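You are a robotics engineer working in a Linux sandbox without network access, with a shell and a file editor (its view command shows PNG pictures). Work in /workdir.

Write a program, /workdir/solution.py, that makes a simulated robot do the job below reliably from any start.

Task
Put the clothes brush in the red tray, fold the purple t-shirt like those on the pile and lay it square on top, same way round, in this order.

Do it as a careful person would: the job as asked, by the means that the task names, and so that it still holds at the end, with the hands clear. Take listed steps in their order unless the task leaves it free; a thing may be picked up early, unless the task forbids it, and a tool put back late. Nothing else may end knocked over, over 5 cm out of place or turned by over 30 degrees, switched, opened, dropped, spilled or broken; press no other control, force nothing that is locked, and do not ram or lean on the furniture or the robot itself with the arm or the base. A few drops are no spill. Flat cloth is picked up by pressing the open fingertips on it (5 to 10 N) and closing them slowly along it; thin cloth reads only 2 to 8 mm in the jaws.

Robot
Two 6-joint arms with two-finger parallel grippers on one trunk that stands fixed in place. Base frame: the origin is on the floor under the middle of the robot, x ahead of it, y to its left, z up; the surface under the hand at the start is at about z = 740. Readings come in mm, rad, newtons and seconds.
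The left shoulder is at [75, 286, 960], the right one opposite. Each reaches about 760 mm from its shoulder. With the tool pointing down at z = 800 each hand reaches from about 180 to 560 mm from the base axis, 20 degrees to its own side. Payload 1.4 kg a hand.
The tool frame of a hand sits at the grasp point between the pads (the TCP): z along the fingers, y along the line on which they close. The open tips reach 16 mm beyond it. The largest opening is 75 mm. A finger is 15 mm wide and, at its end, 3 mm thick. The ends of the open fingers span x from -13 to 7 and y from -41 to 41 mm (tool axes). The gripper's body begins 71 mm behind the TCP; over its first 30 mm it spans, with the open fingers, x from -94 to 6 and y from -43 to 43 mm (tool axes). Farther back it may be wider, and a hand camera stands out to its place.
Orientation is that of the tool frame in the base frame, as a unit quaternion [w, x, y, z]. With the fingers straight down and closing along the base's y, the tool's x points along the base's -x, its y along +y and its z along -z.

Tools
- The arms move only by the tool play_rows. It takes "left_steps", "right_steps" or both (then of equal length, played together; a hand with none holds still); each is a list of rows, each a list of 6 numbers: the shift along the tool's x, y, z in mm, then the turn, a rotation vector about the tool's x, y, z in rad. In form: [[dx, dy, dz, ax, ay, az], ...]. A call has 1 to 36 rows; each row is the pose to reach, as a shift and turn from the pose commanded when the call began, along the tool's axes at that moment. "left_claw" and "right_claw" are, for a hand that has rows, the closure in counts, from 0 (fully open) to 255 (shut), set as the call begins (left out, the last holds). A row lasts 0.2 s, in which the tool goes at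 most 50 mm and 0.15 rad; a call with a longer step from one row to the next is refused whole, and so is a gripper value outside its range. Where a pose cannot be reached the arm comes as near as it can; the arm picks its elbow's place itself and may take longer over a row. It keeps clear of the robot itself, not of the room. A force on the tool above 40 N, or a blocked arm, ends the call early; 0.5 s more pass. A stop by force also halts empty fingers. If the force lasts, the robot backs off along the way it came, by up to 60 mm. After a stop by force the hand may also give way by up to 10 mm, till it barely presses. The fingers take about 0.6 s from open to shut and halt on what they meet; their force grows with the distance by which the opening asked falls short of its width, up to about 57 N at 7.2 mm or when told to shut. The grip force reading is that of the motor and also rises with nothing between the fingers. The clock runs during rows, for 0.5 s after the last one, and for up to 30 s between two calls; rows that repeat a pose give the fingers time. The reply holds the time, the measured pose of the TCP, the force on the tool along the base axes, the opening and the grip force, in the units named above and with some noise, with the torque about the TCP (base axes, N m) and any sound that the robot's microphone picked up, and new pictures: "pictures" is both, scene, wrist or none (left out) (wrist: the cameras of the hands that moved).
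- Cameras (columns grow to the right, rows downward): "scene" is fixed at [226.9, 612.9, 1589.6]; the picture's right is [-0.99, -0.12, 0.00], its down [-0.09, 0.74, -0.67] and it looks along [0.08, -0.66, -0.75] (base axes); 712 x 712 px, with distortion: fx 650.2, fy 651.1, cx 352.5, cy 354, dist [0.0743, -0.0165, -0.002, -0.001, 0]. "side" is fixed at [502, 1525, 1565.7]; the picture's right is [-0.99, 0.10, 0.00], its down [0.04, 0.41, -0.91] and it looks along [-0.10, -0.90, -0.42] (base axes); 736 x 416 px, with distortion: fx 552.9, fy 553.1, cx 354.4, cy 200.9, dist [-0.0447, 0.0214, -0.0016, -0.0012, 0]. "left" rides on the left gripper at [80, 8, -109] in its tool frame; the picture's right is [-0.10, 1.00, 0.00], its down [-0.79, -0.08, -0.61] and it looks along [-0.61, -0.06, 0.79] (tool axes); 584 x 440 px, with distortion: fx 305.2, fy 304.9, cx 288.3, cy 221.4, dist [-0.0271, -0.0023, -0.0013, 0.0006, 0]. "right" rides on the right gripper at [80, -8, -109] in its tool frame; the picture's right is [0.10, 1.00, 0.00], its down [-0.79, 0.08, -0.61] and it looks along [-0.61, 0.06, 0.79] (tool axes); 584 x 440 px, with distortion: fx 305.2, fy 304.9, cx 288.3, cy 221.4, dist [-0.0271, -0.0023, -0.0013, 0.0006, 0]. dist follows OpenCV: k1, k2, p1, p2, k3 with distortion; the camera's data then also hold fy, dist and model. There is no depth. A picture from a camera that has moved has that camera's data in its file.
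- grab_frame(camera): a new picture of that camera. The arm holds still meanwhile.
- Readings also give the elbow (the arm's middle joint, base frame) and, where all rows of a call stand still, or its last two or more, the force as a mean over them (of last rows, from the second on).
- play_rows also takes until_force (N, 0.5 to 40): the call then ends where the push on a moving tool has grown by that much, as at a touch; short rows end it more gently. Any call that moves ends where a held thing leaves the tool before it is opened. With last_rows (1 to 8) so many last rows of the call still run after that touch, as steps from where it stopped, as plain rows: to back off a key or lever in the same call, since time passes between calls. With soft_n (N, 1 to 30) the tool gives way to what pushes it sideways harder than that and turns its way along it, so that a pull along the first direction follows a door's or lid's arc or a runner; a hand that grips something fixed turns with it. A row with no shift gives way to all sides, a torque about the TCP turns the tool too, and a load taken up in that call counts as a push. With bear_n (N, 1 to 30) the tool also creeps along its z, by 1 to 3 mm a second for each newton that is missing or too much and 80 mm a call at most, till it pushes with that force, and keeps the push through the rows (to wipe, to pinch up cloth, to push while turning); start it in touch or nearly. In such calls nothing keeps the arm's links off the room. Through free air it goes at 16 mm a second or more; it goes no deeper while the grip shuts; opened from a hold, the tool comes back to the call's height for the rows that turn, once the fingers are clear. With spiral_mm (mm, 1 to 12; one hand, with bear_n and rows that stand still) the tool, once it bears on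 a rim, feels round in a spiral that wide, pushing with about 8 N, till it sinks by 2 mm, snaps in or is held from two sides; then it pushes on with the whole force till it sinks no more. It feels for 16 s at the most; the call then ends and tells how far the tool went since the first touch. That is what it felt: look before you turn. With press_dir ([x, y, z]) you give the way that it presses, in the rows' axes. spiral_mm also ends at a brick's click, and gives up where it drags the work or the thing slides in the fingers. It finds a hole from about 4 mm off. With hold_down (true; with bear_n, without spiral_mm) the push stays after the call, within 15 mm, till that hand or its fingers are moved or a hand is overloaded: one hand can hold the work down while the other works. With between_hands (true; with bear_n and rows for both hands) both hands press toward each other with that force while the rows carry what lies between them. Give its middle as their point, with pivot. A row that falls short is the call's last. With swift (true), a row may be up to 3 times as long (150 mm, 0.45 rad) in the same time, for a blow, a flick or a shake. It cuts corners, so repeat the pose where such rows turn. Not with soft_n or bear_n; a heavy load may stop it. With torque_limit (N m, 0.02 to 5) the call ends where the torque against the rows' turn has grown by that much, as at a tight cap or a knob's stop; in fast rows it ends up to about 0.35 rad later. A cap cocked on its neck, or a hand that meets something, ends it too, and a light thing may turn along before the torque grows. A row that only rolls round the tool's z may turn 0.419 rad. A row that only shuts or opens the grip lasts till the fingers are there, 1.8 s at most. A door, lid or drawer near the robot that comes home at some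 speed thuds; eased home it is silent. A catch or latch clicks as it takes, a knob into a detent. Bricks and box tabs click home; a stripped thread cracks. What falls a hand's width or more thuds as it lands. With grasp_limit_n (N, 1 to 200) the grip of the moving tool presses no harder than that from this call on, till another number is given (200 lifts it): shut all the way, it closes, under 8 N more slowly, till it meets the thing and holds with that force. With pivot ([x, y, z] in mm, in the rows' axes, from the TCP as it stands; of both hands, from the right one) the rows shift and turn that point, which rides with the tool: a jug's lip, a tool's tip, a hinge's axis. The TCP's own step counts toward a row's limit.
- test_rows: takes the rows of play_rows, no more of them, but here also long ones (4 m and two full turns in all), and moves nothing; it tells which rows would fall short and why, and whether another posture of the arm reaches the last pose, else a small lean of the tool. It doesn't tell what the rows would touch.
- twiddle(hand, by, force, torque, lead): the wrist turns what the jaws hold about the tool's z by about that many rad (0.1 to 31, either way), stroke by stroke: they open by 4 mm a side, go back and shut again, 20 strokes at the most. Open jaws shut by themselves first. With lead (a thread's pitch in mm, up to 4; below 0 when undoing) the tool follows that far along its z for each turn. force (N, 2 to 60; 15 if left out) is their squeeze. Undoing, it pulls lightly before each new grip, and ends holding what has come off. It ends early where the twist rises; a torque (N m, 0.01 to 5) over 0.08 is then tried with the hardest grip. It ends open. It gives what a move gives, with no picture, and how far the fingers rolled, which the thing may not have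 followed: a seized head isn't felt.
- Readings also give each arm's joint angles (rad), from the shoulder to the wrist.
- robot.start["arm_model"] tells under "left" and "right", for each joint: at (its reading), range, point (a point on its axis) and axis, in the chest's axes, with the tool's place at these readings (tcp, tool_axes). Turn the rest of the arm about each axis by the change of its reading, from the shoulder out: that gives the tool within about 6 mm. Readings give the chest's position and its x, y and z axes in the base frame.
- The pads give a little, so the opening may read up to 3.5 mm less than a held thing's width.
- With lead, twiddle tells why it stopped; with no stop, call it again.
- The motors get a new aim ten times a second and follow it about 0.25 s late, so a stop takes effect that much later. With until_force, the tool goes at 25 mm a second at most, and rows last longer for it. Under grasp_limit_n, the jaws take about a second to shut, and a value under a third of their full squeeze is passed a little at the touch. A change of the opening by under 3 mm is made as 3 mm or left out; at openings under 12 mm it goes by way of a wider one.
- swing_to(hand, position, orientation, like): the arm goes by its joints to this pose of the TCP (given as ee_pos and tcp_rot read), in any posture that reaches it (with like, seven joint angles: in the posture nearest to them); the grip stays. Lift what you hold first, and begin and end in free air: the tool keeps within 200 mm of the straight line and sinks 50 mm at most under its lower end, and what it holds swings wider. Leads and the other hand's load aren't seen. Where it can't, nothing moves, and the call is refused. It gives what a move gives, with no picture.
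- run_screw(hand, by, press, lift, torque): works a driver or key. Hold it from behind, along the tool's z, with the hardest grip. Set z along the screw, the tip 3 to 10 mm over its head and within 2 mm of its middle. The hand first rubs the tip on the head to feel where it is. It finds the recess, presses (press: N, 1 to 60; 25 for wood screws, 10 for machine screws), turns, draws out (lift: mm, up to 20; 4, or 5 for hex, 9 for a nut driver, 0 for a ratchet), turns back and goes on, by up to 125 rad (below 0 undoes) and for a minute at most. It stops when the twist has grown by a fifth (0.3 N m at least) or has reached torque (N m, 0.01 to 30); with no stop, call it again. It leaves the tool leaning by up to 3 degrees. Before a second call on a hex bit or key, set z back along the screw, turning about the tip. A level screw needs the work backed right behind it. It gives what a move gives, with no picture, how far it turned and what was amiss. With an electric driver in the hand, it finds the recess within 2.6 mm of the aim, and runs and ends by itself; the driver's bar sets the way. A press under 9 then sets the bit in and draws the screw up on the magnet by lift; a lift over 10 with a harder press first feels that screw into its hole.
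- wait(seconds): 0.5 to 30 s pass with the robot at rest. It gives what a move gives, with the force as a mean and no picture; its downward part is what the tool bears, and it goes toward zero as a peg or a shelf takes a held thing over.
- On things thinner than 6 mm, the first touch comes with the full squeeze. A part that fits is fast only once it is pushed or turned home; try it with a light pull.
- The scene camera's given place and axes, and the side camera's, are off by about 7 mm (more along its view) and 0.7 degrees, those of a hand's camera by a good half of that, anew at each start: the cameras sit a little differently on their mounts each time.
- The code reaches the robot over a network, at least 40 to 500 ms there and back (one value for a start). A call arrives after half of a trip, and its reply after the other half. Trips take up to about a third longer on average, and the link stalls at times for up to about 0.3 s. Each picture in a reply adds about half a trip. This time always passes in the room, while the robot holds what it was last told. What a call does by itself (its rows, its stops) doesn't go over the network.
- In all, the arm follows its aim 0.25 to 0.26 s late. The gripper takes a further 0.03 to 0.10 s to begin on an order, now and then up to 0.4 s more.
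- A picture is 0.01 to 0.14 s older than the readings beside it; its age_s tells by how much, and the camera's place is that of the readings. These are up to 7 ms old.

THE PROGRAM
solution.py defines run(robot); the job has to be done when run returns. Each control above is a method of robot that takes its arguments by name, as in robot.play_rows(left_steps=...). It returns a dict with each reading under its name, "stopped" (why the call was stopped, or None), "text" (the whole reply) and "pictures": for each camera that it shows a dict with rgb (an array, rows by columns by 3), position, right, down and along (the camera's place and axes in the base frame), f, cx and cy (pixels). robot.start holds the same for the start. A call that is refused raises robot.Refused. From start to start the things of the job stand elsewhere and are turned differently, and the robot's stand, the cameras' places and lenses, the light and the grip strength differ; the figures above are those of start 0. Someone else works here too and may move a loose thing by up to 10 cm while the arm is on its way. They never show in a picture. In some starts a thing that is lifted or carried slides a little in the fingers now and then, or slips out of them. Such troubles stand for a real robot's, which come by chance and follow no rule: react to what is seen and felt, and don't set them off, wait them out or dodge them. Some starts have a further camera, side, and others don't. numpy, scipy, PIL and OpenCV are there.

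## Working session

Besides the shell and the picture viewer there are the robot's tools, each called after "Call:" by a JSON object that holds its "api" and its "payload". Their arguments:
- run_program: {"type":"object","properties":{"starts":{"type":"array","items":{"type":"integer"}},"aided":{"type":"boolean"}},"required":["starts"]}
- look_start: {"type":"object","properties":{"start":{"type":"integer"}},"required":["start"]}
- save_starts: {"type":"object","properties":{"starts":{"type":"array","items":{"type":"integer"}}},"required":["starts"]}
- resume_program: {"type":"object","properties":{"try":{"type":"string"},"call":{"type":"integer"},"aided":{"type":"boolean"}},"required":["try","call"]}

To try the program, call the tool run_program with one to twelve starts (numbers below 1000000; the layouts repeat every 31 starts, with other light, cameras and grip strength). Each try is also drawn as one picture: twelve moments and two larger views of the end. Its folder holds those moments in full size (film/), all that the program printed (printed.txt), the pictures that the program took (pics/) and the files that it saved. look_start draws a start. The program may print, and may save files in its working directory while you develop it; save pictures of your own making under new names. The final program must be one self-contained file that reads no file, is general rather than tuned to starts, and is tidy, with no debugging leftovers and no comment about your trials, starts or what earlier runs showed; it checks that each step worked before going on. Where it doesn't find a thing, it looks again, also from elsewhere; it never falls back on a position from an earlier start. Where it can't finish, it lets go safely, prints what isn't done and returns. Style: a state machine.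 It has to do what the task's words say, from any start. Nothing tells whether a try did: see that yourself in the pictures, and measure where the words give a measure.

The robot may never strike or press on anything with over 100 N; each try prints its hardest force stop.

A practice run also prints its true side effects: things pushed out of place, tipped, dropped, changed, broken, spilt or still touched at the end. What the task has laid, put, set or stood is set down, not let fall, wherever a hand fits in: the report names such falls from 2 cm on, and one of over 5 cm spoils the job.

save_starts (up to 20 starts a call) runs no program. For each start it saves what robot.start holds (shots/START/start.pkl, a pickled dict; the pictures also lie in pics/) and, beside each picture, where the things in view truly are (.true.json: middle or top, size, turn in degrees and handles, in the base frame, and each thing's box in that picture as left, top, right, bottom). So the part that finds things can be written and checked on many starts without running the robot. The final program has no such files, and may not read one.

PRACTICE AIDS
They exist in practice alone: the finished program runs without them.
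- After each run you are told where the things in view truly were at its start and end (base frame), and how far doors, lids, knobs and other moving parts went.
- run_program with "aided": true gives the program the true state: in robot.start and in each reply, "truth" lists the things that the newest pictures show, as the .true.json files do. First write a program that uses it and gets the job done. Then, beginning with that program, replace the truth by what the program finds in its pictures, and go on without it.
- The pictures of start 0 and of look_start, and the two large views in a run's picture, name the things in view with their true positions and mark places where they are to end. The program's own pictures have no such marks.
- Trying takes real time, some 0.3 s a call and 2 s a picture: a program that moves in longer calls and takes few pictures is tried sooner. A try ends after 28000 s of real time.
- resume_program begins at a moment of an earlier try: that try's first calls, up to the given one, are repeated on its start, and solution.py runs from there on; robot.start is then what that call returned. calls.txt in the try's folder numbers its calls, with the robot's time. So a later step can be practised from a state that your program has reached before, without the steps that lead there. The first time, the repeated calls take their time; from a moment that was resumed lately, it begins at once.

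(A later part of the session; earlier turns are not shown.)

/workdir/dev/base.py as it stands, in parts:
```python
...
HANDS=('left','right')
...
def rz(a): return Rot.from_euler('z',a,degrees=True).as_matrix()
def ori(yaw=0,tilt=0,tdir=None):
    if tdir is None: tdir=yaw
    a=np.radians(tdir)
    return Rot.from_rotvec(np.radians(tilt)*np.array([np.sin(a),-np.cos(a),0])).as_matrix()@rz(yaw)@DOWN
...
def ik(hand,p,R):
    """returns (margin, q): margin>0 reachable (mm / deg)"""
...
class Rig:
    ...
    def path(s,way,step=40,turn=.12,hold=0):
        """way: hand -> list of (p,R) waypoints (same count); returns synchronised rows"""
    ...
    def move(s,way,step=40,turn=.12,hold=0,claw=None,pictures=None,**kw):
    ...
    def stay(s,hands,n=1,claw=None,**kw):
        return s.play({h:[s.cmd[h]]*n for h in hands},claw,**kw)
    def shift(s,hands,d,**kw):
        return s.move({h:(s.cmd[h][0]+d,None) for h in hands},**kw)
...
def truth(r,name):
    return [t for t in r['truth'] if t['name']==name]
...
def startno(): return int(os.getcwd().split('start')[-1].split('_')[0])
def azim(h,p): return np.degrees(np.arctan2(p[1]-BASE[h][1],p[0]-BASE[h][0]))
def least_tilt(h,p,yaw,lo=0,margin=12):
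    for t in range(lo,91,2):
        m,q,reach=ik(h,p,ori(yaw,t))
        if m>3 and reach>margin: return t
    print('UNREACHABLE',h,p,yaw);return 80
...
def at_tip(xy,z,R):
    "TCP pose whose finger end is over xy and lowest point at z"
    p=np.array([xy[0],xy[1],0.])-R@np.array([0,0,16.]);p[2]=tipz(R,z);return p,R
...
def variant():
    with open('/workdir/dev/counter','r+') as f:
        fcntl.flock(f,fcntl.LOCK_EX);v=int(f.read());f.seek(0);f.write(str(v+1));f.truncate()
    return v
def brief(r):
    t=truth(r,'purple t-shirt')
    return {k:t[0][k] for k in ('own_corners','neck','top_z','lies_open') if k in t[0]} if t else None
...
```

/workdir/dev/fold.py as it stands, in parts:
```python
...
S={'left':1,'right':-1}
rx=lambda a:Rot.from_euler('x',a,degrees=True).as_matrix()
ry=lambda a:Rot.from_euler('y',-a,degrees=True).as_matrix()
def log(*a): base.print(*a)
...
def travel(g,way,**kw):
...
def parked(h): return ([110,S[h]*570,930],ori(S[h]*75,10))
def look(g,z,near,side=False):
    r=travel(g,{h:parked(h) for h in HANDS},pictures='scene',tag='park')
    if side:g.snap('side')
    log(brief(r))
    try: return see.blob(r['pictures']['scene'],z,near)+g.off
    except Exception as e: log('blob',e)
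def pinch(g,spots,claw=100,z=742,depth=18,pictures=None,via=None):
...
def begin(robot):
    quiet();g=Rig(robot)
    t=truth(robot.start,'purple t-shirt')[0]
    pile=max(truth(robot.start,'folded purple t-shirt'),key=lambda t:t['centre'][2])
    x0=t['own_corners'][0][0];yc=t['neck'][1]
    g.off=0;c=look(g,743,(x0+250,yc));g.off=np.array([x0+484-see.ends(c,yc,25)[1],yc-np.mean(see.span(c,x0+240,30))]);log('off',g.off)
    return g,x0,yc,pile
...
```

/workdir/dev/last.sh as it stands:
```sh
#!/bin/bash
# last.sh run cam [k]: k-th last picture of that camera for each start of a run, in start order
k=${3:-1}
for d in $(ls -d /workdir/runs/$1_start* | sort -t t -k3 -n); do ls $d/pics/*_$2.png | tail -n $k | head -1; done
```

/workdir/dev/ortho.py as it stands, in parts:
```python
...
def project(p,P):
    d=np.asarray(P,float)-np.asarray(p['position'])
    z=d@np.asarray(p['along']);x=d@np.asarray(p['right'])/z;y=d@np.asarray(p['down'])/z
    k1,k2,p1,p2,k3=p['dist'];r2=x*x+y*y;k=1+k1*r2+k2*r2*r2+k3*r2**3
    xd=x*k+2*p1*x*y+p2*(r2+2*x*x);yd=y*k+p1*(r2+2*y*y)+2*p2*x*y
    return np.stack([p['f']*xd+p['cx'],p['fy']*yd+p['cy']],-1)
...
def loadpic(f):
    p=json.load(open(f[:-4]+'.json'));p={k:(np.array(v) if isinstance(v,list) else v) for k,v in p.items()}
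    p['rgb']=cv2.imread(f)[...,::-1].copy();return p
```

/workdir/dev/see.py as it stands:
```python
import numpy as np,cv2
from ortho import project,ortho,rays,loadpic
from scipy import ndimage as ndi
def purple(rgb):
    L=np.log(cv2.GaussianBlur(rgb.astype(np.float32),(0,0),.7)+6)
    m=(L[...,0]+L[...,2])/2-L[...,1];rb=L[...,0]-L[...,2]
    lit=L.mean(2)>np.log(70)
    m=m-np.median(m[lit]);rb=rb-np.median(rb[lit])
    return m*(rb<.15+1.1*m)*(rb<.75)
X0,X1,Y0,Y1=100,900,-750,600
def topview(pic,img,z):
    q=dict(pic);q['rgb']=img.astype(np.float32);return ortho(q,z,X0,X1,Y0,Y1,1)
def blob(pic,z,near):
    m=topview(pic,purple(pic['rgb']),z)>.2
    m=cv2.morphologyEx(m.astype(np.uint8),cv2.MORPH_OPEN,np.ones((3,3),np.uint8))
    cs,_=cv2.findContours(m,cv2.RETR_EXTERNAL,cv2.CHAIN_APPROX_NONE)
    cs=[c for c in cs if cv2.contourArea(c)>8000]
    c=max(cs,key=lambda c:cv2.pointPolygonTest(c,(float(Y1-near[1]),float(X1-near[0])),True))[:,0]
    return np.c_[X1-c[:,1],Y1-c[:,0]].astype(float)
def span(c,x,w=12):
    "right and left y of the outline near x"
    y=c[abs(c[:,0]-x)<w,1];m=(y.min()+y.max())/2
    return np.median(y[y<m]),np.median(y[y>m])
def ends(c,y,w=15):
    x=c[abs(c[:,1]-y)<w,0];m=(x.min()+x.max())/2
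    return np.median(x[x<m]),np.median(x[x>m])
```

View /workdir/view/a.png

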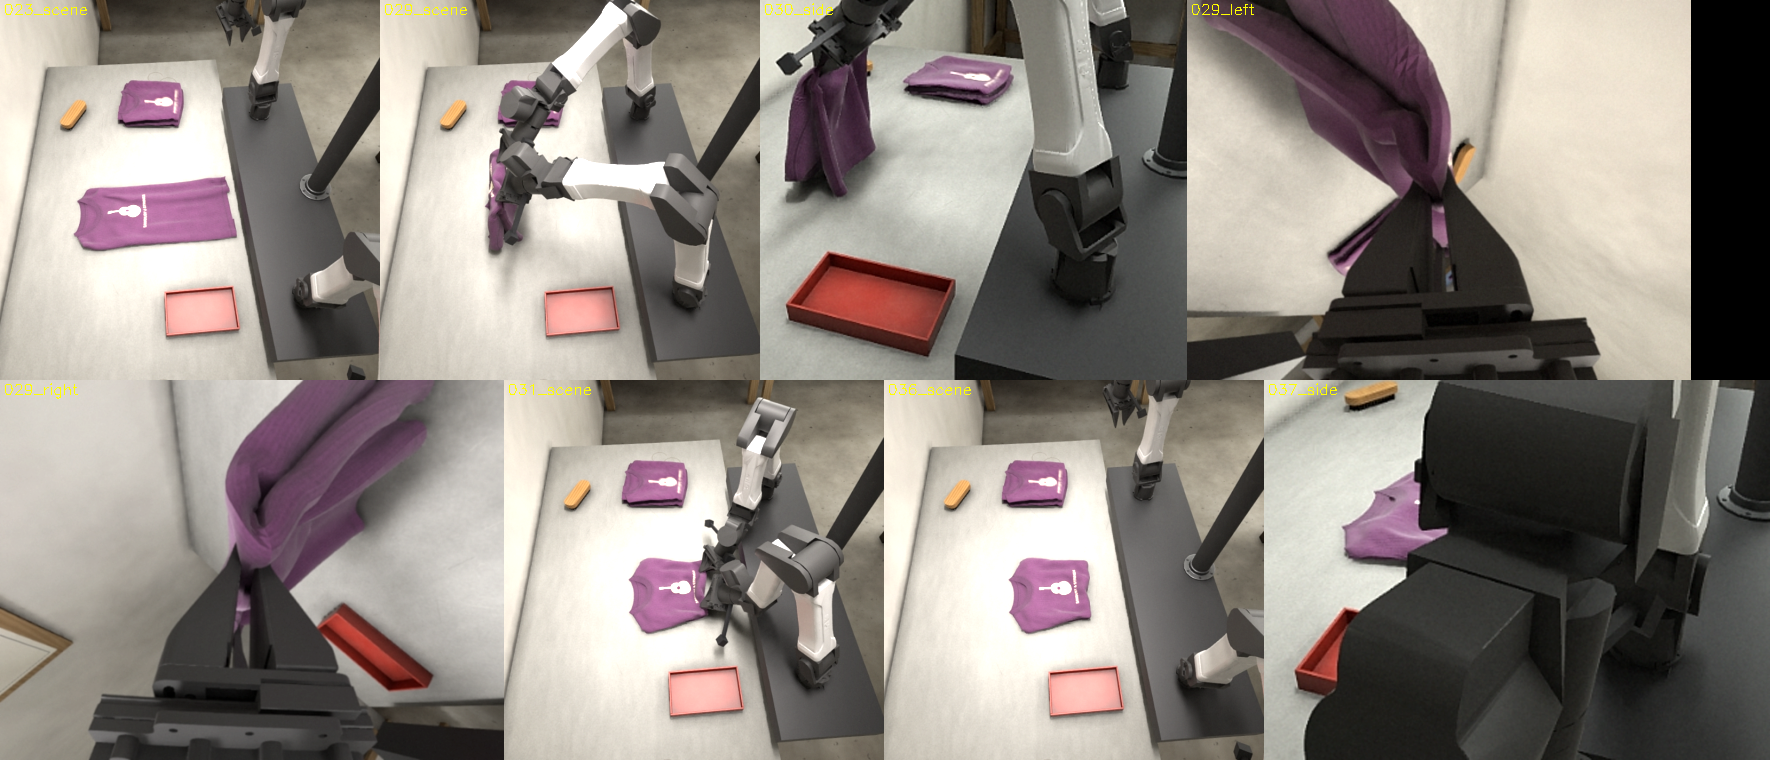

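```bash
cd /workdir; for d in $(ls -d runs/014_start* | sort -t t -k3 -n); do echo ${d##*/}; grep own_corners $d/log.txt | sed -n 3,5p | sed "s/'own_corners'//; s/\.0//g; s/ \[{'name.*//" | cut -c1-170; done
```

```text
014_start0
{: [[190, 45, 742], [195, -56, 742], [568, 22, 744], [573, -49, 741]], 'neck': [665, -27, 742], 'top_z': 769, 'lies_open': 0.54}
{: [[486, 77, 749], [471, -94, 742], [465, -32, 747], [449, -4, 754]], 'neck': [519, -10, 742], 'top_z': 784, 'lies_open': 0.33}
{: [[530, -388, 790], [476, -554, 783], [494, -508, 792], [486, -471, 794]], 'neck': [555, -491, 780], 'top_z': 820, 'lies_open': 0.33}
014_start31
{: [[182, 36, 742], [183, -81, 742], [557, 35, 745], [569, -47, 741]], 'neck': [663, -20, 742], 'top_z': 763, 'lies_open': 0.56}
{: [[463, 34, 741], [473, -97, 747], [440, -5, 752], [435, -11, 750]], 'neck': [509, -14, 742], 'top_z': 775, 'lies_open': 0.31}
{: [[516, -389, 783], [497, -588, 785], [464, -496, 789], [467, -485, 794]], 'neck': [532, -508, 783], 'top_z': 830, 'lies_open': 0.29}
014_start62
{: [[184, 52, 742], [181, -85, 742], [552, -46, 742], [557, -33, 745]], 'neck': [662, -28, 742], 'top_z': 766, 'lies_open': 0.59}
{: [[489, 59, 746], [470, -152, 747], [438, -45, 745], [454, 26, 748]], 'neck': [517, -28, 742], 'top_z': 774, 'lies_open': 0.36}
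{: [[520, -404, 788], [477, -602, 773], [456, -511, 786], [486, -438, 787]], 'neck': [539, -506, 783], 'top_z': 817, 'lies_open': 0.34}
014_start93
{: [[179, 60, 742], [182, -77, 742], [566, 32, 745], [562, -40, 741]], 'neck': [658, -9, 742], 'top_z': 766, 'lies_open': 0.57}
{: [[430, 67, 741], [414, -83, 741], [453, 0, 758], [450, 10, 756]], 'neck': [511, -15, 742], 'top_z': 778, 'lies_open': 0.32}
{: [[517, -388, 780], [446, -571, 783], [489, -484, 795], [491, -477, 794]], 'neck': [548, -513, 782], 'top_z': 822, 'lies_open': 0.31}
014_start124
{: [[190, 57, 742], [186, -72, 742], [565, 19, 744], [576, -44, 741]], 'neck': [663, -23, 742], 'top_z': 769, 'lies_open': 0.54}
{: [[362, 51, 741], [362, -74, 741], [448, 21, 746], [439, -15, 741]], 'neck': [517, -29, 742], 'top_z': 781, 'lies_open': 0.31}
{: [[431, -352, 747], [393, -533, 783], [469, -448, 791], [466, -462, 782]], 'neck': [536, -488, 783], 'top_z': 828, 'lies_open': 0.3}
014_start155
{: [[180, 54, 742], [180, -76, 742], [540, -43, 743], [556, -30, 748]], 'neck': [659, -24, 742], 'top_z': 767, 'lies_open': 0.56}
{: [[333, 62, 741], [327, -68, 741], [423, -34, 741], [432, -14, 746]], 'neck': [515, -21, 742], 'top_z': 778, 'lies_open': 0.31}
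{: [[412, -350, 748], [358, -538, 783], [430, -498, 782], [487, -423, 782]], 'neck': [513, -478, 783], 'top_z': 831, 'lies_open': 0.28}
014_start186
{: [[186, 44, 742], [180, -73, 742], [557, 10, 744], [562, -36, 741]], 'neck': [661, -22, 742], 'top_z': 764, 'lies_open': 0.55}
{: [[473, 101, 744], [476, -108, 744], [457, 5, 749], [449, 29, 746]], 'neck': [522, -18, 742], 'top_z': 780, 'lies_open': 0.34}
{: [[534, -386, 758], [487, -590, 785], [484, -476, 788], [494, -440, 787]], 'neck': [550, -515, 777], 'top_z': 821, 'lies_open': 0.32}
014_start217
{: [[183, 59, 742], [189, -85, 742], [568, 25, 745], [568, -43, 741]], 'neck': [666, -21, 742], 'top_z': 766, 'lies_open': 0.59}
{: [[406, 48, 741], [420, -85, 741], [454, -11, 748], [452, 9, 754]], 'neck': [507, -31, 742], 'top_z': 780, 'lies_open': 0.32}
{: [[498, -363, 784], [475, -568, 783], [479, -497, 795], [488, -473, 791]], 'neck': [532, -523, 783], 'top_z': 826, 'lies_open': 0.3}
014_start248
{: [[183, 44, 742], [179, -76, 742], [556, 20, 745], [570, -40, 741]], 'neck': [662, -23, 742], 'top_z': 765, 'lies_open': 0.56}
{: [[483, 105, 755], [472, -97, 744], [452, 14, 751], [441, 21, 752]], 'neck': [516, -19, 742], 'top_z': 779, 'lies_open': 0.33}
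{: [[524, -348, 756], [495, -559, 793], [474, -462, 787], [490, -421, 789]], 'neck': [545, -500, 783], 'top_z': 825, 'lies_open': 0.32}
014_start279
{: [[187, 59, 742], [177, -64, 742], [547, 19, 745], [566, -35, 741]], 'neck': [663, -29, 742], 'top_z': 763, 'lies_open': 0.56}
{: [[476, 126, 751], [470, -119, 744], [447, 1, 746], [469, 50, 755]], 'neck': [516, -34, 742], 'top_z': 782, 'lies_open': 0.34}
{: [[516, -361, 765], [497, -596, 772], [474, -487, 787], [506, -430, 785]], 'neck': [544, -535, 783], 'top_z': 821, 'lies_open': 0.34}
014_start310
{: [[188, 68, 742], [183, -62, 742], [560, 42, 745], [550, -31, 741]], 'neck': [664, -28, 742], 'top_z': 763, 'lies_open': 0.55}
{: [[463, 162, 746], [492, -109, 745], [449, 21, 751], [426, 4, 745]], 'neck': [513, -27, 742], 'top_z': 783, 'lies_open': 0.34}
{: [[528, -351, 750], [511, -598, 764], [485, -488, 790], [466, -493, 786]], 'neck': [545, -544, 780], 'top_z': 817, 'lies_open': 0.33}
014_start341
{: [[195, 55, 742], [204, -61, 742], [560, -8, 752], [566, -27, 751]], 'neck': [669, -37, 742], 'top_z': 771, 'lies_open': 0.54}
{: [[474, 35, 746], [459, -72, 742], [426, -18, 757], [444, 70, 763]], 'neck': [515, -9, 742], 'top_z': 783, 'lies_open': 0.33}
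{: [[522, -404, 788], [485, -560, 786], [456, -497, 790], [493, -378, 779]], 'neck': [548, -503, 781], 'top_z': 830, 'lies_open': 0.3}
```

View /workdir/view/b.png

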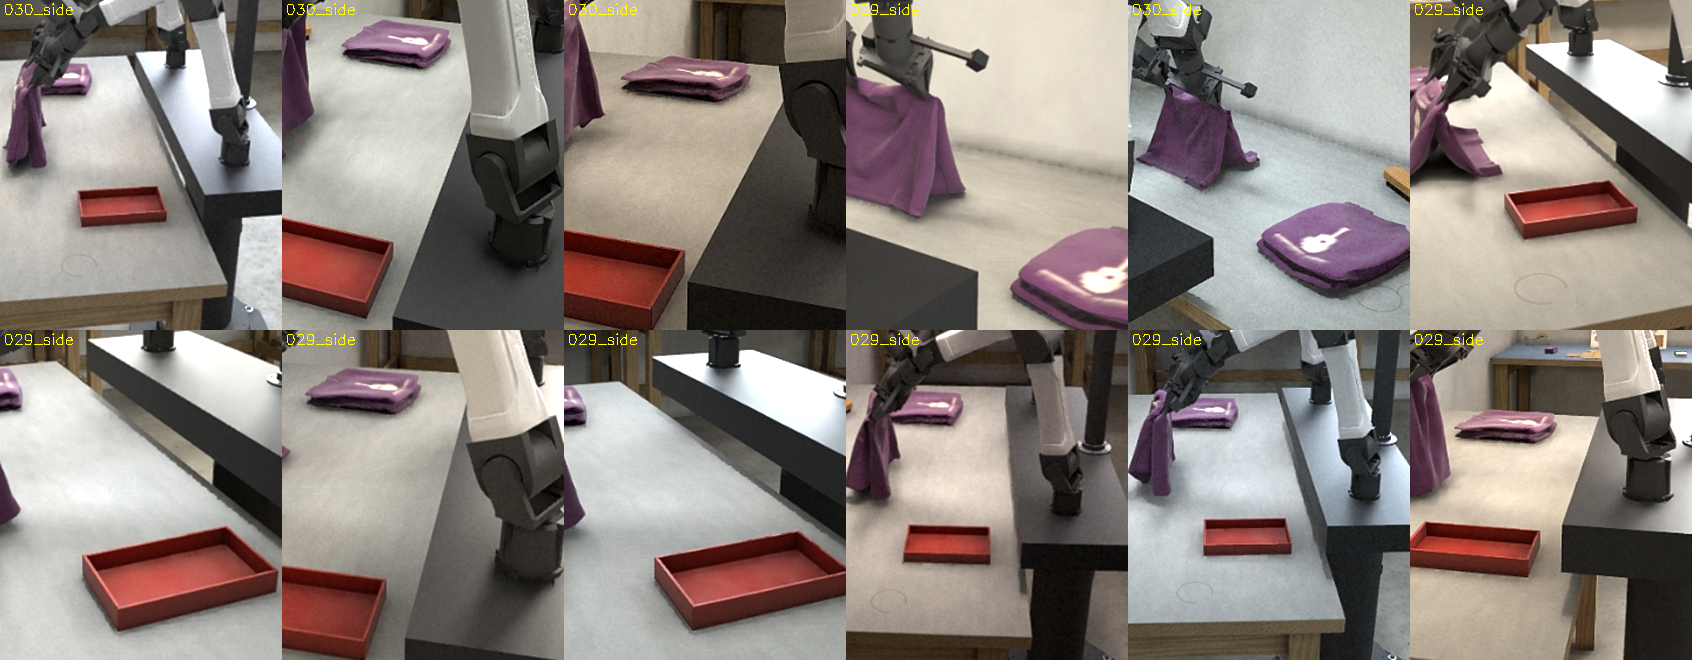

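```bash
cd /workdir; cat > dev/crop.py <<'E'
import sys;sys.path.insert(0,'/workdir/dev')
from ortho import *
# crop.py out cols px x,y,z,radius files : crops round a base-frame point
out,cols,N=sys.argv[1],int(sys.argv[2]),int(sys.argv[3]);x,y,z,rad=map(float,sys.argv[4].split(','))
ims=[]
for f in sys.argv[5:]:
    p=loadpic(f);P=np.array([x,y,z]);c=project(p,P);r=rad*p['f']/((P-p['position'])@p['along'])
    k=N/(2*r);M=np.array([[k,0,N/2-k*c[0]],[0,k,N*.375-k*c[1]]])
    im=cv2.warpAffine(p['rgb'][...,::-1],M,(N,int(N*.75)),flags=cv2.INTER_CUBIC).astype(np.float32)
    im=np.clip(im*235/np.percentile(im,85),0,255).astype(np.uint8).copy()
    cv2.putText(im,f.split('/')[-3]+' '+f.split('/')[-1][:-4],(3,14),0,.45,(0,0,255),1);ims.append(im)
while len(ims)%cols:ims.append(ims[0]*0)
cv2.imwrite(out,np.vstack([np.hstack(ims[i:i+cols]) for i in range(0,len(ims),cols)]))
E
python dev/crop.py view/a.png 4 440 428,-477,790,200 $(dev/last.sh 014 scene 1);python dev/crop.py view/b.png 4 440 428,-477,790,200 $(dev/last.sh 014 side 1)
```

```text
(no output)
```

View /workdir/view/a.png

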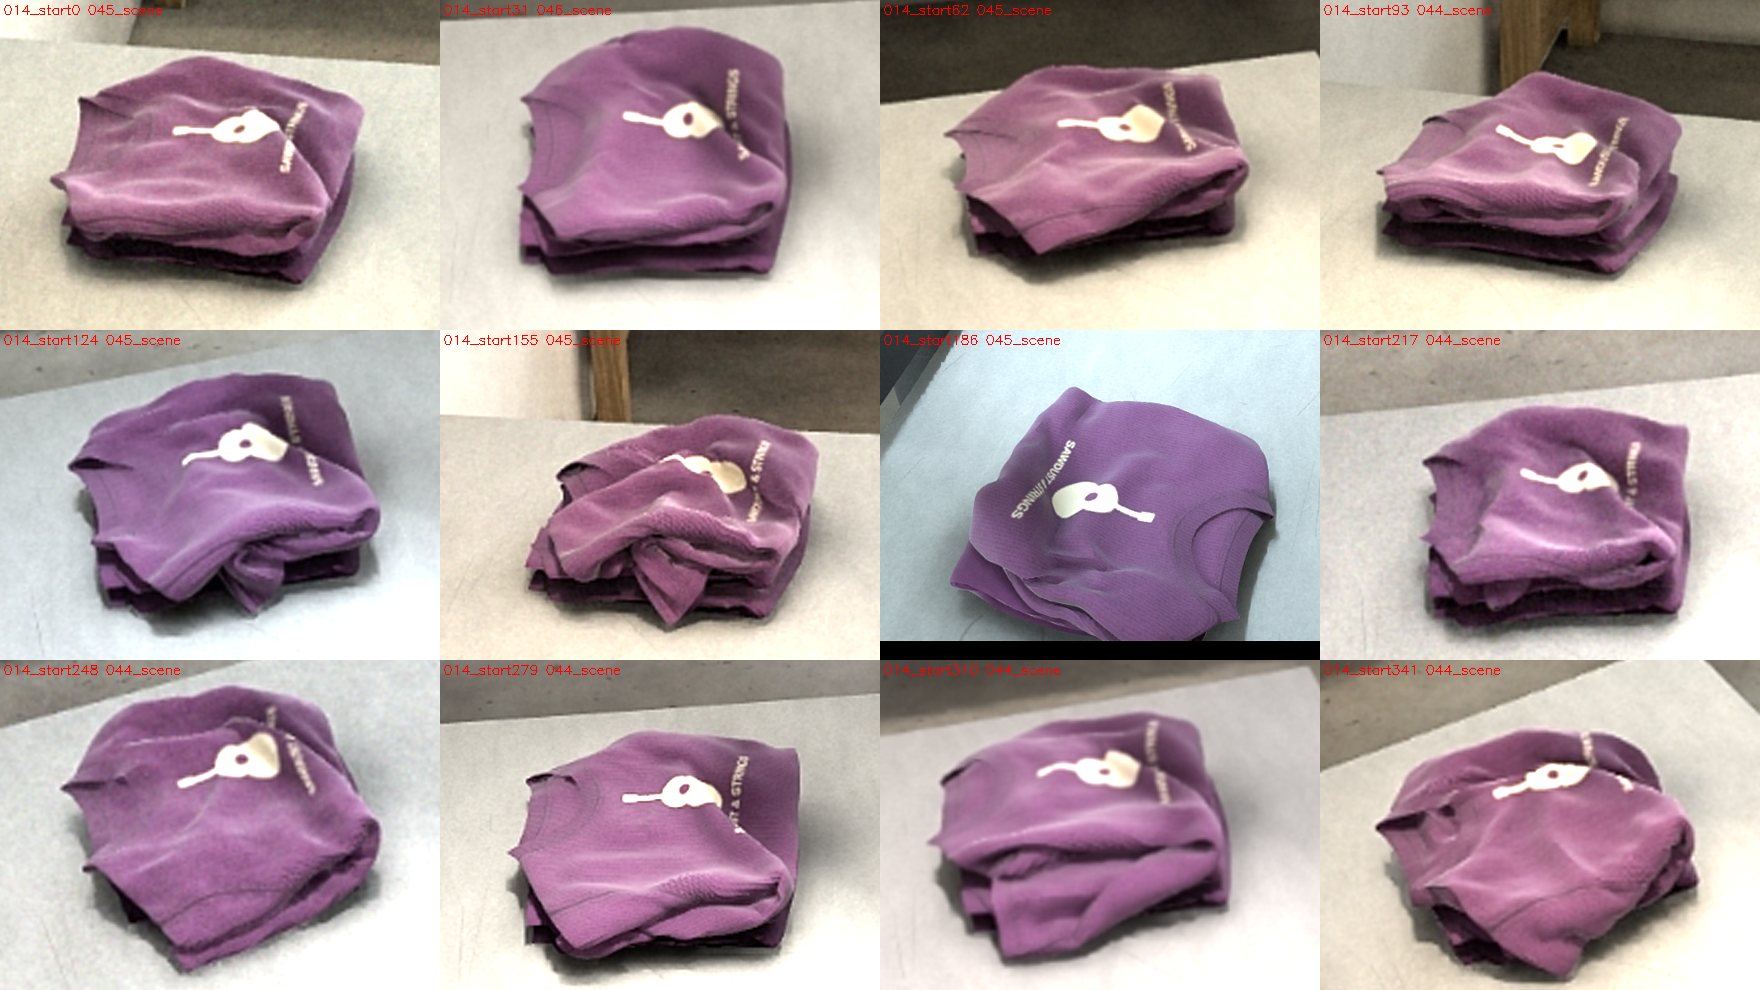

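```bash
cd /workdir; cat > /tmp/t.py <<'E'
import sys;sys.path.insert(0,'/workdir/dev')
from fold import *
def margin(c,rot,t=33,half=52):
    A=rz(rot);out=[]
    for h in HANDS:
        s=S[h];ms=[]
        for u,z,al in ((128,781+232,(35,45,55)),(95,781+195,(35,45,55)),(-60,781+45,(20,30,40)),(-92,781+14,(20,30))):
            xy=np.array(c)+A[:2,:2]@[u,s*half]
            ms.append(max(min(ik(h,*at_tip(xy,z,A@ry(a)@ori(-s*90,t)))[0],99) for a in al))
        out.append(round(min(ms)))
    return out
for rot in (-15,0,15,30):
  print('rot',rot)
  for x in (310,340,370,400,430):
    print(x,[margin((x,y),rot) for y in (-180,-220,-260,-300,-340)])
E
python /tmp/t.py; python - <<'E'
import json
for i in range(31):
    T=json.load(open(f'/workdir/shots/{i}/pics/000_scene.true.json'))['things']
    P=[t for t in T if t['name'].startswith('folded')];sh=[t for t in T if t['name']=='purple t-shirt'][0]
    print(i,sh['own_corners'][0][0],sh['neck'][1],[(t['centre'],t['yaw']+90) for t in P])
E
```

```text
rot -15
310 [[54, -1], [51, 0], [43, 3], [11, -8], [-22, -23]]
340 [[52, 2], [49, 3], [28, 6], [-3, 5], [-35, -11]]
370 [[46, 7], [42, 7], [13, 10], [-18, 13], [-49, -2]]
400 [[45, 13], [24, 13], [-4, 15], [-34, 18], [-65, 5]]
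430 [[32, 19], [6, 19], [-22, 21], [-51, 22], [-81, 10]]
rot 0
310 [[61, 4], [60, 5], [54, -18], [21, -33], [-13, -42]]
340 [[62, 8], [58, 10], [41, -9], [9, -23], [-25, -34]]
370 [[56, 14], [57, 14], [27, -3], [-5, -16], [-37, -27]]
400 [[54, 20], [41, 16], [12, 2], [-19, -10], [-51, -20]]
430 [[51, 27], [24, 18], [-5, 5], [-35, -6], [-66, -15]]
rot 15
310 [[61, -6], [58, -25], [51, -39], [18, -48], [-17, -55]]
340 [[63, -3], [56, -19], [42, -32], [8, -42], [-26, -49]]
370 [[63, -1], [59, -15], [30, -27], [-3, -37], [-37, -44]]
400 [[63, 1], [47, -12], [16, -23], [-16, -32], [-49, -40]]
430 [[61, 2], [32, -9], [2, -19], [-30, -28], [-62, -35]]
rot 30
310 [[50, -30], [46, -43], [23, -52], [-17, -52], [-57, -48]]
340 [[52, -27], [46, -39], [20, -48], [-19, -55], [-59, -52]]
370 [[52, -25], [44, -36], [16, -44], [-23, -51], [-62, -56]]
400 [[52, -23], [40, -33], [7, -41], [-28, -48], [-67, -54]]
430 [[50, -22], [27, -31], [-5, -39], [-38, -45], [-74, -51]]
0 184.0 -40.0 [([428.0, -477.0, 771.0], -6.0), ([425.0, -478.0, 750.0], -9.0)]
1 184.0 110.0 [([356.0, -301.0, 771.0], -17.0), ([355.0, -299.0, 750.0], -19.0)]
2 184.0 -40.0 [([348.0, -462.0, 771.0], 0.0), ([345.0, -459.0, 750.0], -2.0)]
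3 184.0 -40.0 [([342.0, -473.0, 771.0], -2.0), ([339.0, -471.0, 750.0], -4.0)]
4 184.0 -40.0 [([336.0, -460.0, 771.0], 0.0), ([333.0, -457.0, 750.0], -3.0)]
5 184.0 110.0 [([395.0, -299.0, 771.0], 10.0), ([395.0, -289.0, 750.0], 7.0)]
6 184.0 -40.0 [([350.0, -420.0, 771.0], -9.0), ([348.0, -424.0, 750.0], -12.0)]
7 184.0 60.0 [([359.0, -349.0, 771.0], 2.0), ([357.0, -344.0, 750.0], 0.0)]
8 234.0 60.0 [([452.0, -374.0, 771.0], 14.0), ([451.0, -364.0, 750.0], 12.0)]
9 184.0 110.0 [([341.0, -323.0, 771.0], 10.0), ([340.0, -313.0, 750.0], 8.0)]
10 184.0 10.0 [([325.0, -393.0, 771.0], 0.0), ([322.0, -390.0, 750.0], -2.0)]
11 234.0 60.0 [([389.0, -374.0, 771.0], -3.0), ([386.0, -373.0, 750.0], -6.0)]
12 184.0 -40.0 [([360.0, -474.0, 771.0], 17.0), ([358.0, -465.0, 750.0], 15.0)]
13 184.0 -40.0 [([355.0, -415.0, 771.0], -9.0), ([353.0, -419.0, 750.0], -12.0)]
14 184.0 60.0 [([385.0, -374.0, 771.0], 2.0), ([382.0, -370.0, 750.0], -1.0)]
15 234.0 60.0 [([389.0, -318.0, 771.0], 5.0), ([390.0, -311.0, 750.0], 2.0)]
16 184.0 10.0 [([336.0, -396.0, 771.0], 5.0), ([337.0, -390.0, 750.0], 2.0)]
17 184.0 10.0 [([351.0, -434.0, 771.0], -10.0), ([349.0, -437.0, 750.0], -12.0)]
18 184.0 10.0 [([385.0, -429.0, 771.0], -2.0), ([382.0, -428.0, 750.0], -4.0)]
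19 184.0 60.0 [([406.0, -351.0, 771.0], 5.0), ([406.0, -345.0, 750.0], 2.0)]
20 234.0 60.0 [([424.0, -367.0, 771.0], 8.0), ([424.0, -358.0, 750.0], 5.0)]
21 184.0 10.0 [([323.0, -406.0, 771.0], 3.0), ([321.0, -401.0, 750.0], 0.0)]
22 234.0 60.0 [([377.0, -351.0, 771.0], -3.0), ([375.0, -351.0, 750.0], -6.0)]
23 184.0 10.0 [([335.0, -364.0, 771.0], 9.0), ([335.0, -354.0, 750.0], 7.0)]
24 234.0 110.0 [([378.0, -277.0, 771.0], -9.0), ([376.0, -280.0, 750.0], -11.0)]
25 184.0 -40.0 [([350.0, -478.0, 771.0], -26.0), ([349.0, -469.0, 750.0], -29.0)]
26 184.0 -40.0 [([324.0, -458.0, 771.0], 4.0), ([324.0, -452.0, 750.0], 1.0)]
27 184.0 110.0 [([368.0, -321.0, 771.0], -2.0), ([365.0, -320.0, 750.0], -5.0)]
28 184.0 10.0 [([310.0, -350.0, 771.0], -1.0), ([307.0, -348.0, 750.0], -3.0)]
29 184.0 10.0 [([324.0, -419.0, 771.0], 8.0), ([324.0, -411.0, 750.0], 5.0)]
30 184.0 -90.0 [([411.0, -516.0, 771.0], 16.0), ([410.0, -507.0, 750.0], 13.0)]
```

```bash
cd /workdir; cat > /tmp/t.py <<'E'
import sys,json;sys.path.insert(0,'/workdir/dev')
from fold import *
T={'left':42,'right':26}
def margin(c,rot,half=52):
    A=rz(rot);out=[]
    for h in HANDS:
        s=S[h];ms=[]
        for u,z,a in ((128,781+232,45),(95,781+195,42),(-60,781+45,25),(-92,781+18,22)):
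            xy=np.array(c)+A[:2,:2]@[u,s*half]
            ms.append(min(ik(h,*at_tip(xy,z,A@ry(a)@ori(-s*90,T[h])))[0],99))
        out.append(round(min(ms)))
    return out
for rot in (-20,-10,0,10):
  print('rot',rot)
  for x in (310,340,370,400,430,460):
    print(x,[margin((x,y),rot) for y in (-200,-230,-260,-290,-320)])
for i in range(31):
    Th=json.load(open(f'/workdir/shots/{i}/pics/000_scene.true.json'))['things']
    P=min((t for t in Th if t['name'].startswith('folded')),key=lambda t:t['centre'][2]);c=np.array(P['centre'][:2]);rot=P['yaw']+90
    A=rz(rot)[:2,:2]
    print(i,c,rot,'fetch',round(ik('right',*at_tip(c+A@[0,-135],746,ori(rot-90,0)))[0]),'return',[round(ik('right',*at_tip(c+A@[0,112],746,ori(rot+90,t)))[0]) for t in (0,-10,-20)])
E
python /tmp/t.py
```

```text
rot -20
310 [[50, 2], [41, 1], [20, 1], [-2, 3], [-25, 6]]
340 [[43, 5], [24, 3], [3, 3], [-18, 5], [-41, 8]]
370 [[24, 9], [5, 7], [-15, 7], [-36, 9], [-57, 11]]
400 [[4, 14], [-14, 13], [-34, 12], [-54, 14], [-75, 16]]
430 [[-17, 20], [-35, 18], [-53, 18], [-73, 19], [-93, 21]]
460 [[-39, 26], [-56, 25], [-74, 24], [-93, 25], [-113, 27]]
rot -10
310 [[52, 1], [58, 2], [39, 4], [16, 0], [-7, -15]]
340 [[55, 5], [44, 5], [23, 7], [1, 10], [-21, -3]]
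370 [[46, 9], [27, 9], [6, 11], [-15, 14], [-37, 4]]
400 [[27, 15], [8, 15], [-12, 16], [-32, 19], [-54, 10]]
430 [[7, 21], [-11, 21], [-31, 22], [-51, 23], [-72, 14]]
460 [[-14, 27], [-32, 27], [-51, 28], [-70, 25], [-90, 17]]
rot 0
310 [[56, 4], [64, 6], [54, -6], [31, -21], [7, -31]]
340 [[58, 8], [61, 10], [39, 2], [17, -11], [-6, -22]]
370 [[60, 13], [44, 15], [23, 7], [2, -4], [-21, -14]]
400 [[46, 19], [27, 20], [6, 10], [-15, 1], [-37, -8]]
430 [[27, 25], [8, 22], [-12, 13], [-32, 4], [-54, -4]]
460 [[7, 29], [-12, 22], [-31, 15], [-51, 7], [-72, 0]]
rot 10
310 [[63, 6], [71, -11], [64, -25], [40, -36], [16, -44]]
340 [[64, 9], [69, -5], [50, -17], [27, -28], [3, -36]]
370 [[66, 10], [58, -1], [36, -12], [13, -21], [-10, -29]]
400 [[61, 11], [41, 2], [20, -8], [-2, -16], [-25, -24]]
430 [[43, 12], [23, 4], [3, -5], [-18, -12], [-40, -19]]
460 [[24, 13], [5, 5], [-15, -2], [-36, -9], [-57, -16]]
0 [ 425. -478.] -9.0 fetch 31 return [33, 38, 43]
1 [ 355. -299.] -19.0 fetch 44 return [52, 42, 31]
2 [ 345. -459.] -2.0 fetch 42 return [29, 36, 42]
3 [ 339. -471.] -4.0 fetch 42 return [29, 35, 41]
4 [ 333. -457.] -3.0 fetch 44 return [31, 37, 44]
5 [ 395. -289.] 7.0 fetch 50 return [49, 50, 44]
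6 [ 348. -424.] -12.0 fetch 50 return [45, 51, 50]
7 [ 357. -344.] 0.0 fetch 53 return [49, 54, 49]
8 [ 451. -364.] 12.0 fetch 31 return [30, 35, 40]
9 [ 340. -313.] 8.0 fetch 55 return [49, 54, 52]
10 [ 322. -390.] -2.0 fetch 53 return [44, 48, 53]
11 [ 386. -373.] -6.0 fetch 49 return [47, 51, 45]
12 [ 358. -465.] 15.0 fetch 33 return [10, 16, 23]
13 [ 353. -419.] -12.0 fetch 50 return [46, 51, 49]
14 [ 382. -370.] -1.0 fetch 48 return [44, 49, 49]
15 [ 390. -311.] 2.0 fetch 51 return [50, 50, 43]
16 [ 337. -390.] 2.0 fetch 50 return [40, 46, 52]
17 [ 349. -437.] -12.0 fetch 49 return [43, 48, 51]
18 [ 382. -428.] -4.0 fetch 43 return [37, 42, 48]
19 [ 406. -345.] 2.0 fetch 46 return [44, 49, 46]
20 [ 424. -358.] 5.0 fetch 41 return [39, 43, 48]
21 [ 321. -401.] 0.0 fetch 51 return [40, 45, 49]
22 [ 375. -351.] -6.0 fetch 53 return [51, 51, 44]
23 [ 335. -354.] 7.0 fetch 52 return [42, 48, 52]
24 [ 376. -280.] -11.0 fetch 46 return [51, 41, 31]
25 [ 349. -469.] -29.0 fetch 51 return [52, 48, 41]
26 [ 324. -452.] 1.0 fetch 45 return [28, 35, 42]
27 [ 365. -320.] -5.0 fetch 56 return [56, 50, 42]
28 [ 307. -348.] -3.0 fetch 58 return [45, 50, 52]
29 [ 324. -411.] 5.0 fetch 48 return [33, 40, 43]
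30 [ 410. -507.] 13.0 fetch -11 return [5, 10, 15]
```

```bash
cd /workdir; cat > dev/fold2.py <<'E'
from fold import *
import fold
TILT={'left':42,'right':26}
def tip(pose): return pose[0]+16*pose[1][:,2]
def side(g,s,pn,pf,b,P):
    far,near=('left','right') if s>0 else ('right','left')
    H=P['H']
    def Rf(xy,z,lo=0):
        yaw=azim(far,xy)
        return ori(yaw,least_tilt(far,np.r_[xy,z+14],yaw,lo,18))
    Rn=ori(s*P['yaw'],-7)
    via={far:([480,s*300,900],ori(0,25)),near:([290,-s*120,880],ori(0,0))}
    for k in range(3):
        if pinch(g,{far:(pf,Rf(pf,742)),near:(pn,Rn)},100 if k==0 else 60,depth=18+6*k,via=via):break
        g.stay(HANDS,1,claw=100);via=None
    def way(pts):
        w={far:[],near:[]}
        for v,z in pts:
            f=pf+[0,s*v];n=pn+[0,s*v]
            w[far].append(at_tip(f,742+z,Rf(f,742+z,36)));w[near].append(at_tip(n,742+z,rx(s*min(20,z*.3))@Rn))
        return w
    g.move(way([(-5,25),(-.4*H,.5*H),(-H+P['in'],H)]),step=35,hold=1,tag='up')
    g.move(way([(min(b,25)-100,90),(min(b,25)-30,22),(b,8)]),step=25,tag='down')
    g.stay(HANDS,1,claw=100,tag='open')
    travel(g,{far:[(g.cmd[far][0]+[0,0,60],None),([480,s*330,900],ori(0,25))],near:[(g.cmd[near][0]+[10,-s*20,50],None),([290,-s*120,880],ori(0,0))]},tag='away')
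def course(c,rot,L,turn,slip,n=8):
    out=[(np.array(c,float),rot)]
    for k in range(n):
        a=np.radians(rot+turn*(k+.5)/n+slip);out.append((out[-1][0]+L/n*np.array([-np.sin(a),np.cos(a)]),rot+turn*(k+1)/n))
    return out
def lay_margin(c,rot,half=50):
    A=rz(rot)
    return min(ik(h,*at_tip(np.array(c)+A[:2,:2]@[u,S[h]*half],z,A@ry(a)@ori(-S[h]*90,TILT[h])))[0] for h in HANDS for u,z,a in ((135,781+250,45),(-92,781+18,20)))
def plan_push(c,rot):
    best=None
    for L in range(0,320,10):
        for k in np.linspace(-1,1,9):
            for slip in (-8,0,8):
                turn=k*np.degrees(L/380);way=course(c,rot,L,turn,slip);e,r=way[-1]
                if e[1]>-230:continue
                sc=min(lay_margin(e,r),14)-.02*L-.1*abs(turn)-.2*abs(slip)
                if best is None or sc>best[0]:best=(sc,way,L,turn,slip)
    log('push plan',best[0],best[2:],best[1][-1]);return best[1]
def push(g,way,s,tilt,slip=0):
    "s=+1: from the right side to the left"
    H='right'
    def pose(c,rot,back,z):
        R=ori(rot-s*90,tilt);return at_tip(c+rz(rot)[:2,:2]@[0,-s*(107+7+back)],z,R)
    travel(g,{H:[pose(*way[0],30,880),pose(*way[0],30,790)]},claw=0,tag='behind')
    g.move({H:pose(*way[0],30,752)},step=20,tag='lower')
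    dz=pose(*way[0],30,750)[0][2]-g.read(H)[0][2];log('dz',dz)
    g.move({H:[pose(c,r,0,752+dz) for c,r in way]},step=22,tag='push')
    e=tip(g.cmd[H])-tip(g.read(H));e[2]=0
    if np.linalg.norm(e)>4:g.shift([H],e,tag='rest')
    g.move({H:[pose(*way[-1],25,760),pose(*way[-1],35,870)]},step=40,tag='clear')
def half(g,x,yr,yl,c,rot,zs,P):
    inset,claw=P['inset'],P['claw'];ym=(yr+yl)/2
    gather=(75-claw*.29)/2;Lh=P['L']-gather;H=Lh+P['dH'];ue=-122+gather*.8;top=ue+Lh+P['drag']
    sp={'left':(np.array([x,yl-inset]),ori(-90,TILT['left'])),'right':(np.array([x,yr+inset]),ori(90,TILT['right']))}
    pinch(g,sp,claw,z=746,depth=P['depth'],pictures='wrist',via={h:([x+10,ym+S[h]*150,890],sp[h][1]) for h in HANDS})
    w=(tip(g.read('left'))-tip(g.read('right')))[1]/2+P['spread']/2;log('half span',2*w)
    bias={h:np.zeros(3) for h in HANDS}
    def pose(h,o,r,z,a,roll=0):
        A=rz(r);return at_tip(o+A[:2,:2]@[0,S[h]*w],z,A@ry(a)@ori(-S[h]*90,TILT[h]+roll))
    def go(pts,**kw):
        want={h:[pose(h,*p) for p in pts] for h in HANDS}
        g.move({h:[(p+bias[h],R) for p,R in want[h]] for h in HANDS},**kw)
        e={h:tip(want[h][-1])-tip(g.read(h)) for h in HANDS};log('   off',{h:np.round(-e[h]) for h in HANDS});return e
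    o=np.array([x,ym]);on=lambda u:c+rz(rot)[:2,:2]@[u,0];ro=P['roll']
    e=go([(o,0,772,0),(o+[10,0],0,742+.6*H,22,ro/2),(o+[25,0],0,zs+H+10,42,ro)],step=35,tag='up')
    for h in HANDS:bias[h]+=e[h]*[0,0,1]
    e=go([(on(top),rot,zs+H,45,ro)],step=30,hold=1,tag='over')
    for h in HANDS:bias[h]+=e[h]*[.7,.7,.8]
    go([(on(top),rot,zs+H,45,ro)],hold=2,tag='trim',pictures='both');g.snap('side')
    for h in HANDS:bias[h]*=.5
    e=go([(on(top-35),rot,zs+Lh-10,42,ro),(on(ue+50),rot,zs+65,25,ro/2)],step=P['step'],tag='down',pictures='scene')
    for h in HANDS:bias[h]+=e[h]
    go([(on(ue),rot,zs+20,20)],step=20,tag='set')
    g.stay(HANDS,1,claw=150,tag='open')
    A=rz(rot)
    g.move({h:[(g.cmd[h][0]+A@[-12,0,30],None),(g.cmd[h][0]+A@[-8,S[h]*30,80],None)] for h in HANDS},step=25,tag='out')
    travel(g,{'left':([300,100,920],ori(-50,15)),'right':([300,-420,920],ori(30,10))},tag='away')
def piles(r): return sorted([(t['centre'],t['yaw']+90) for t in truth(r,'folded purple t-shirt')],key=lambda t:t[0][2])
def view(g,c,rot):
    travel(g,{'right':(np.r_[c-rz(rot)[:2,0]*150,1030],ori(rot,10)),'left':parked('left')},pictures='both');g.snap('side')
    log(brief(g.last),piles(g.last))
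E
cat > solution.py <<'E'
import sys,os
sys.path.insert(0,'/workdir/dev')
from fold2 import *
def run(robot):
    g,x0,yc,pile=begin(robot);V=startno()//31%12
    P=dict(H=200,yaw=-17);P['in']=20
    Q=dict(L=253,inset=50,claw=0,depth=22,dH=15,drag=20,spread=0,roll=0,step=22,vh=108,vs=92)
    Q.update([{},dict(inset=60),dict(vh=104,vs=96),dict(vh=104,vs=96,inset=60),dict(vh=112,vs=86),dict(vh=112,vs=86,inset=60),dict(vh=100,vs=100,inset=55),
       dict(roll=15),dict(roll=-15),dict(spread=10),dict(inset=55,drag=35),dict(inset=55,drag=0,step=40)][V]);log('variant',Q)
    side(g,1,np.array([x0+26,yc+Q['vh']]),np.array([x0+460,yc+Q['vs']]),70,P)
    look(g,745,(x0+250,yc+40));t=truth(g.last,'purple t-shirt')[0];hem=t['own_corners'][1];neck=t['neck']
    side(g,-1,np.array([max(hem[0]+26,208),hem[1]+182-Q['vh']]),np.array([neck[0]-24,neck[1]-Q['vs']]),20,P)
    (c0,r0),_=piles(robot.start);way=plan_push(np.array(c0[:2]),r0)
    travel(g,{h:parked(h) for h in HANDS})
    push(g,way,1,0)
    c=look(g,748,(x0+250,20));log('widths',[np.diff(see.span(c,x0+u))[0] for u in (30,90,160,245,350,440)]);log('piles',piles(g.last))
    _,(c1,r1)=piles(g.last);c1=np.array(c1[:2])
    t=truth(g.last,'purple t-shirt')[0];x=t['neck'][0]-484+Q['L']
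    yr,yl=see.span(c,x,40);log('edges',yr,yl)
    half(g,x,yr,yl,c1,r1,781,Q)
    view(g,c1,r1)
    (cb,rb),_=piles(g.last);way[-1]=(np.array(cb[:2]),rb)
    push(g,way[::-1],-1,-15)
    view(g,np.array(c0[:2]),r0)
E
cat > dev/dry.py <<'E'
import sys,os,json,pickle;sys.path.insert(0,'/workdir/dev');sys.path.insert(0,'/workdir')
import fold,base,fold2
from fold2 import *
class Fake:
    def __init__(s): s.start=pickle.load(open('/workdir/shots/0/start.pkl','rb'))
class G(Rig):
    def play(s,poses,claw=None,tag='',**kw):
        for h,ps in poses.items():
            ms=[ik(h,*p)[0] for p in ps]
            if min(ms)<7: print('LOW',tag,h,round(min(ms)),'row',int(np.argmin(ms)),'of',len(ms),np.round(ps[int(np.argmin(ms))][0]))
            s.cmd[h]=ps[-1]
        return {'stopped':None,'text':''}
    def snap(s,*a):pass
    def width(s,h):return 5
    def read(s,h): return s.cmd[h] if hasattr(s,'cmd') else Rig.read(s,h)
fold.log=fold2.log=lambda*a:None
def new():
    g=G(Fake());g.cmd={h:(np.array(parked(h)[0],float),parked(h)[1]) for h in HANDS};return g
E
cat > /tmp/t.py <<'E'
import sys;sys.path.insert(0,'/workdir/dev')
from dry import *
import time
P=dict(H=200,yaw=-17);P['in']=20
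t=time.time();way=plan_push(np.array([425,-478.]),-9);print(way[-1],time.time()-t)
for up in [{},dict(roll=15),dict(roll=-15),dict(inset=55,drag=35)]:
    Q=dict(L=253,inset=50,claw=0,depth=22,dH=15,drag=20,spread=0,roll=0,step=22,vh=108,vs=92);Q.update(up);print(up)
    g=new()
    side(g,1,np.array([210,68.]),np.array([644,52.]),70,P);travel(g,{h:parked(h) for h in HANDS})
    side(g,-1,np.array([210,-66.]),np.array([640,-50.]),20,P);travel(g,{h:parked(h) for h in HANDS})
    push(g,way,1,0);travel(g,{h:parked(h) for h in HANDS})
    c,r=way[-1];r+=3
    half(g,432,-75,125,c,r,781,Q)
    travel(g,{'right':(np.r_[c-rz(r)[:2,0]*150,1030],ori(r,10)),'left':parked('left')},tag='view')
    push(g,way[::-1],-1,-15)
    c=way[0][0];travel(g,{'right':(np.r_[c-rz(r)[:2,0]*150,1030],ori(r,10)),'left':parked('left')},tag='view')
E
python /tmp/t.py
```

```text
(array([ 424.80517421, -238.98054921]), np.float64(9.09340405676284)) 0.4629347324371338
{}
LOW behind right 3 row 7 of 10 [ 402. -620.  896.]
LOW down right 3 row 11 of 12 [ 390. -305.  862.]
LOW set right -2 row 3 of 4 [ 342. -315.  817.]
LOW open right -2 row 0 of 1 [ 342. -315.  817.]
LOW out right -10 row 4 of 5 [ 340. -346.  897.]
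LOW away right -1 row 0 of 10 [ 337. -354.  900.]
LOW view right 5 row 8 of 9 [ 278. -509. 1030.]
{'roll': 15}
LOW behind right 3 row 7 of 10 [ 402. -620.  896.]
LOW over right 2 row 8 of 10 [ 569. -270. 1023.]
LOW trim right 2 row 0 of 3 [ 569. -270. 1023.]
LOW down right -5 row 11 of 12 [ 391. -306.  862.]
LOW set right -4 row 0 of 4 [ 378. -309.  851.]
LOW open right -2 row 0 of 1 [ 342. -315.  817.]
LOW out right -10 row 4 of 5 [ 340. -346.  897.]
LOW away right -1 row 0 of 10 [ 337. -354.  900.]
LOW view right 5 row 8 of 9 [ 278. -509. 1030.]
{'roll': -15}
LOW behind right 3 row 7 of 10 [ 402. -620.  896.]
LOW over left -33 row 8 of 10 [ 543. -155. 1024.]
LOW trim left -33 row 0 of 3 [ 543. -155. 1024.]
LOW down left -25 row 0 of 12 [ 526. -159. 1012.]
LOW set right -2 row 3 of 4 [ 342. -315.  817.]
LOW open right -2 row 0 of 1 [ 342. -315.  817.]
LOW out right -10 row 4 of 5 [ 340. -346.  897.]
LOW away right -1 row 0 of 10 [ 337. -354.  900.]
LOW view right 5 row 8 of 9 [ 278. -509. 1030.]
{'inset': 55, 'drag': 35}
LOW behind right 3 row 7 of 10 [ 402. -620.  896.]
LOW over left 4 row 8 of 10 [ 560. -153. 1023.]
LOW trim left 4 row 0 of 3 [ 560. -153. 1023.]
LOW down right 4 row 11 of 12 [ 389. -300.  862.]
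LOW set right 0 row 3 of 4 [ 341. -310.  817.]
LOW open right 0 row 0 of 1 [ 341. -310.  817.]
LOW out right -9 row 4 of 5 [ 339. -341.  897.]
LOW away right 0 row 0 of 10 [ 337. -350.  900.]
LOW view right 5 row 8 of 9 [ 278. -509. 1030.]
```

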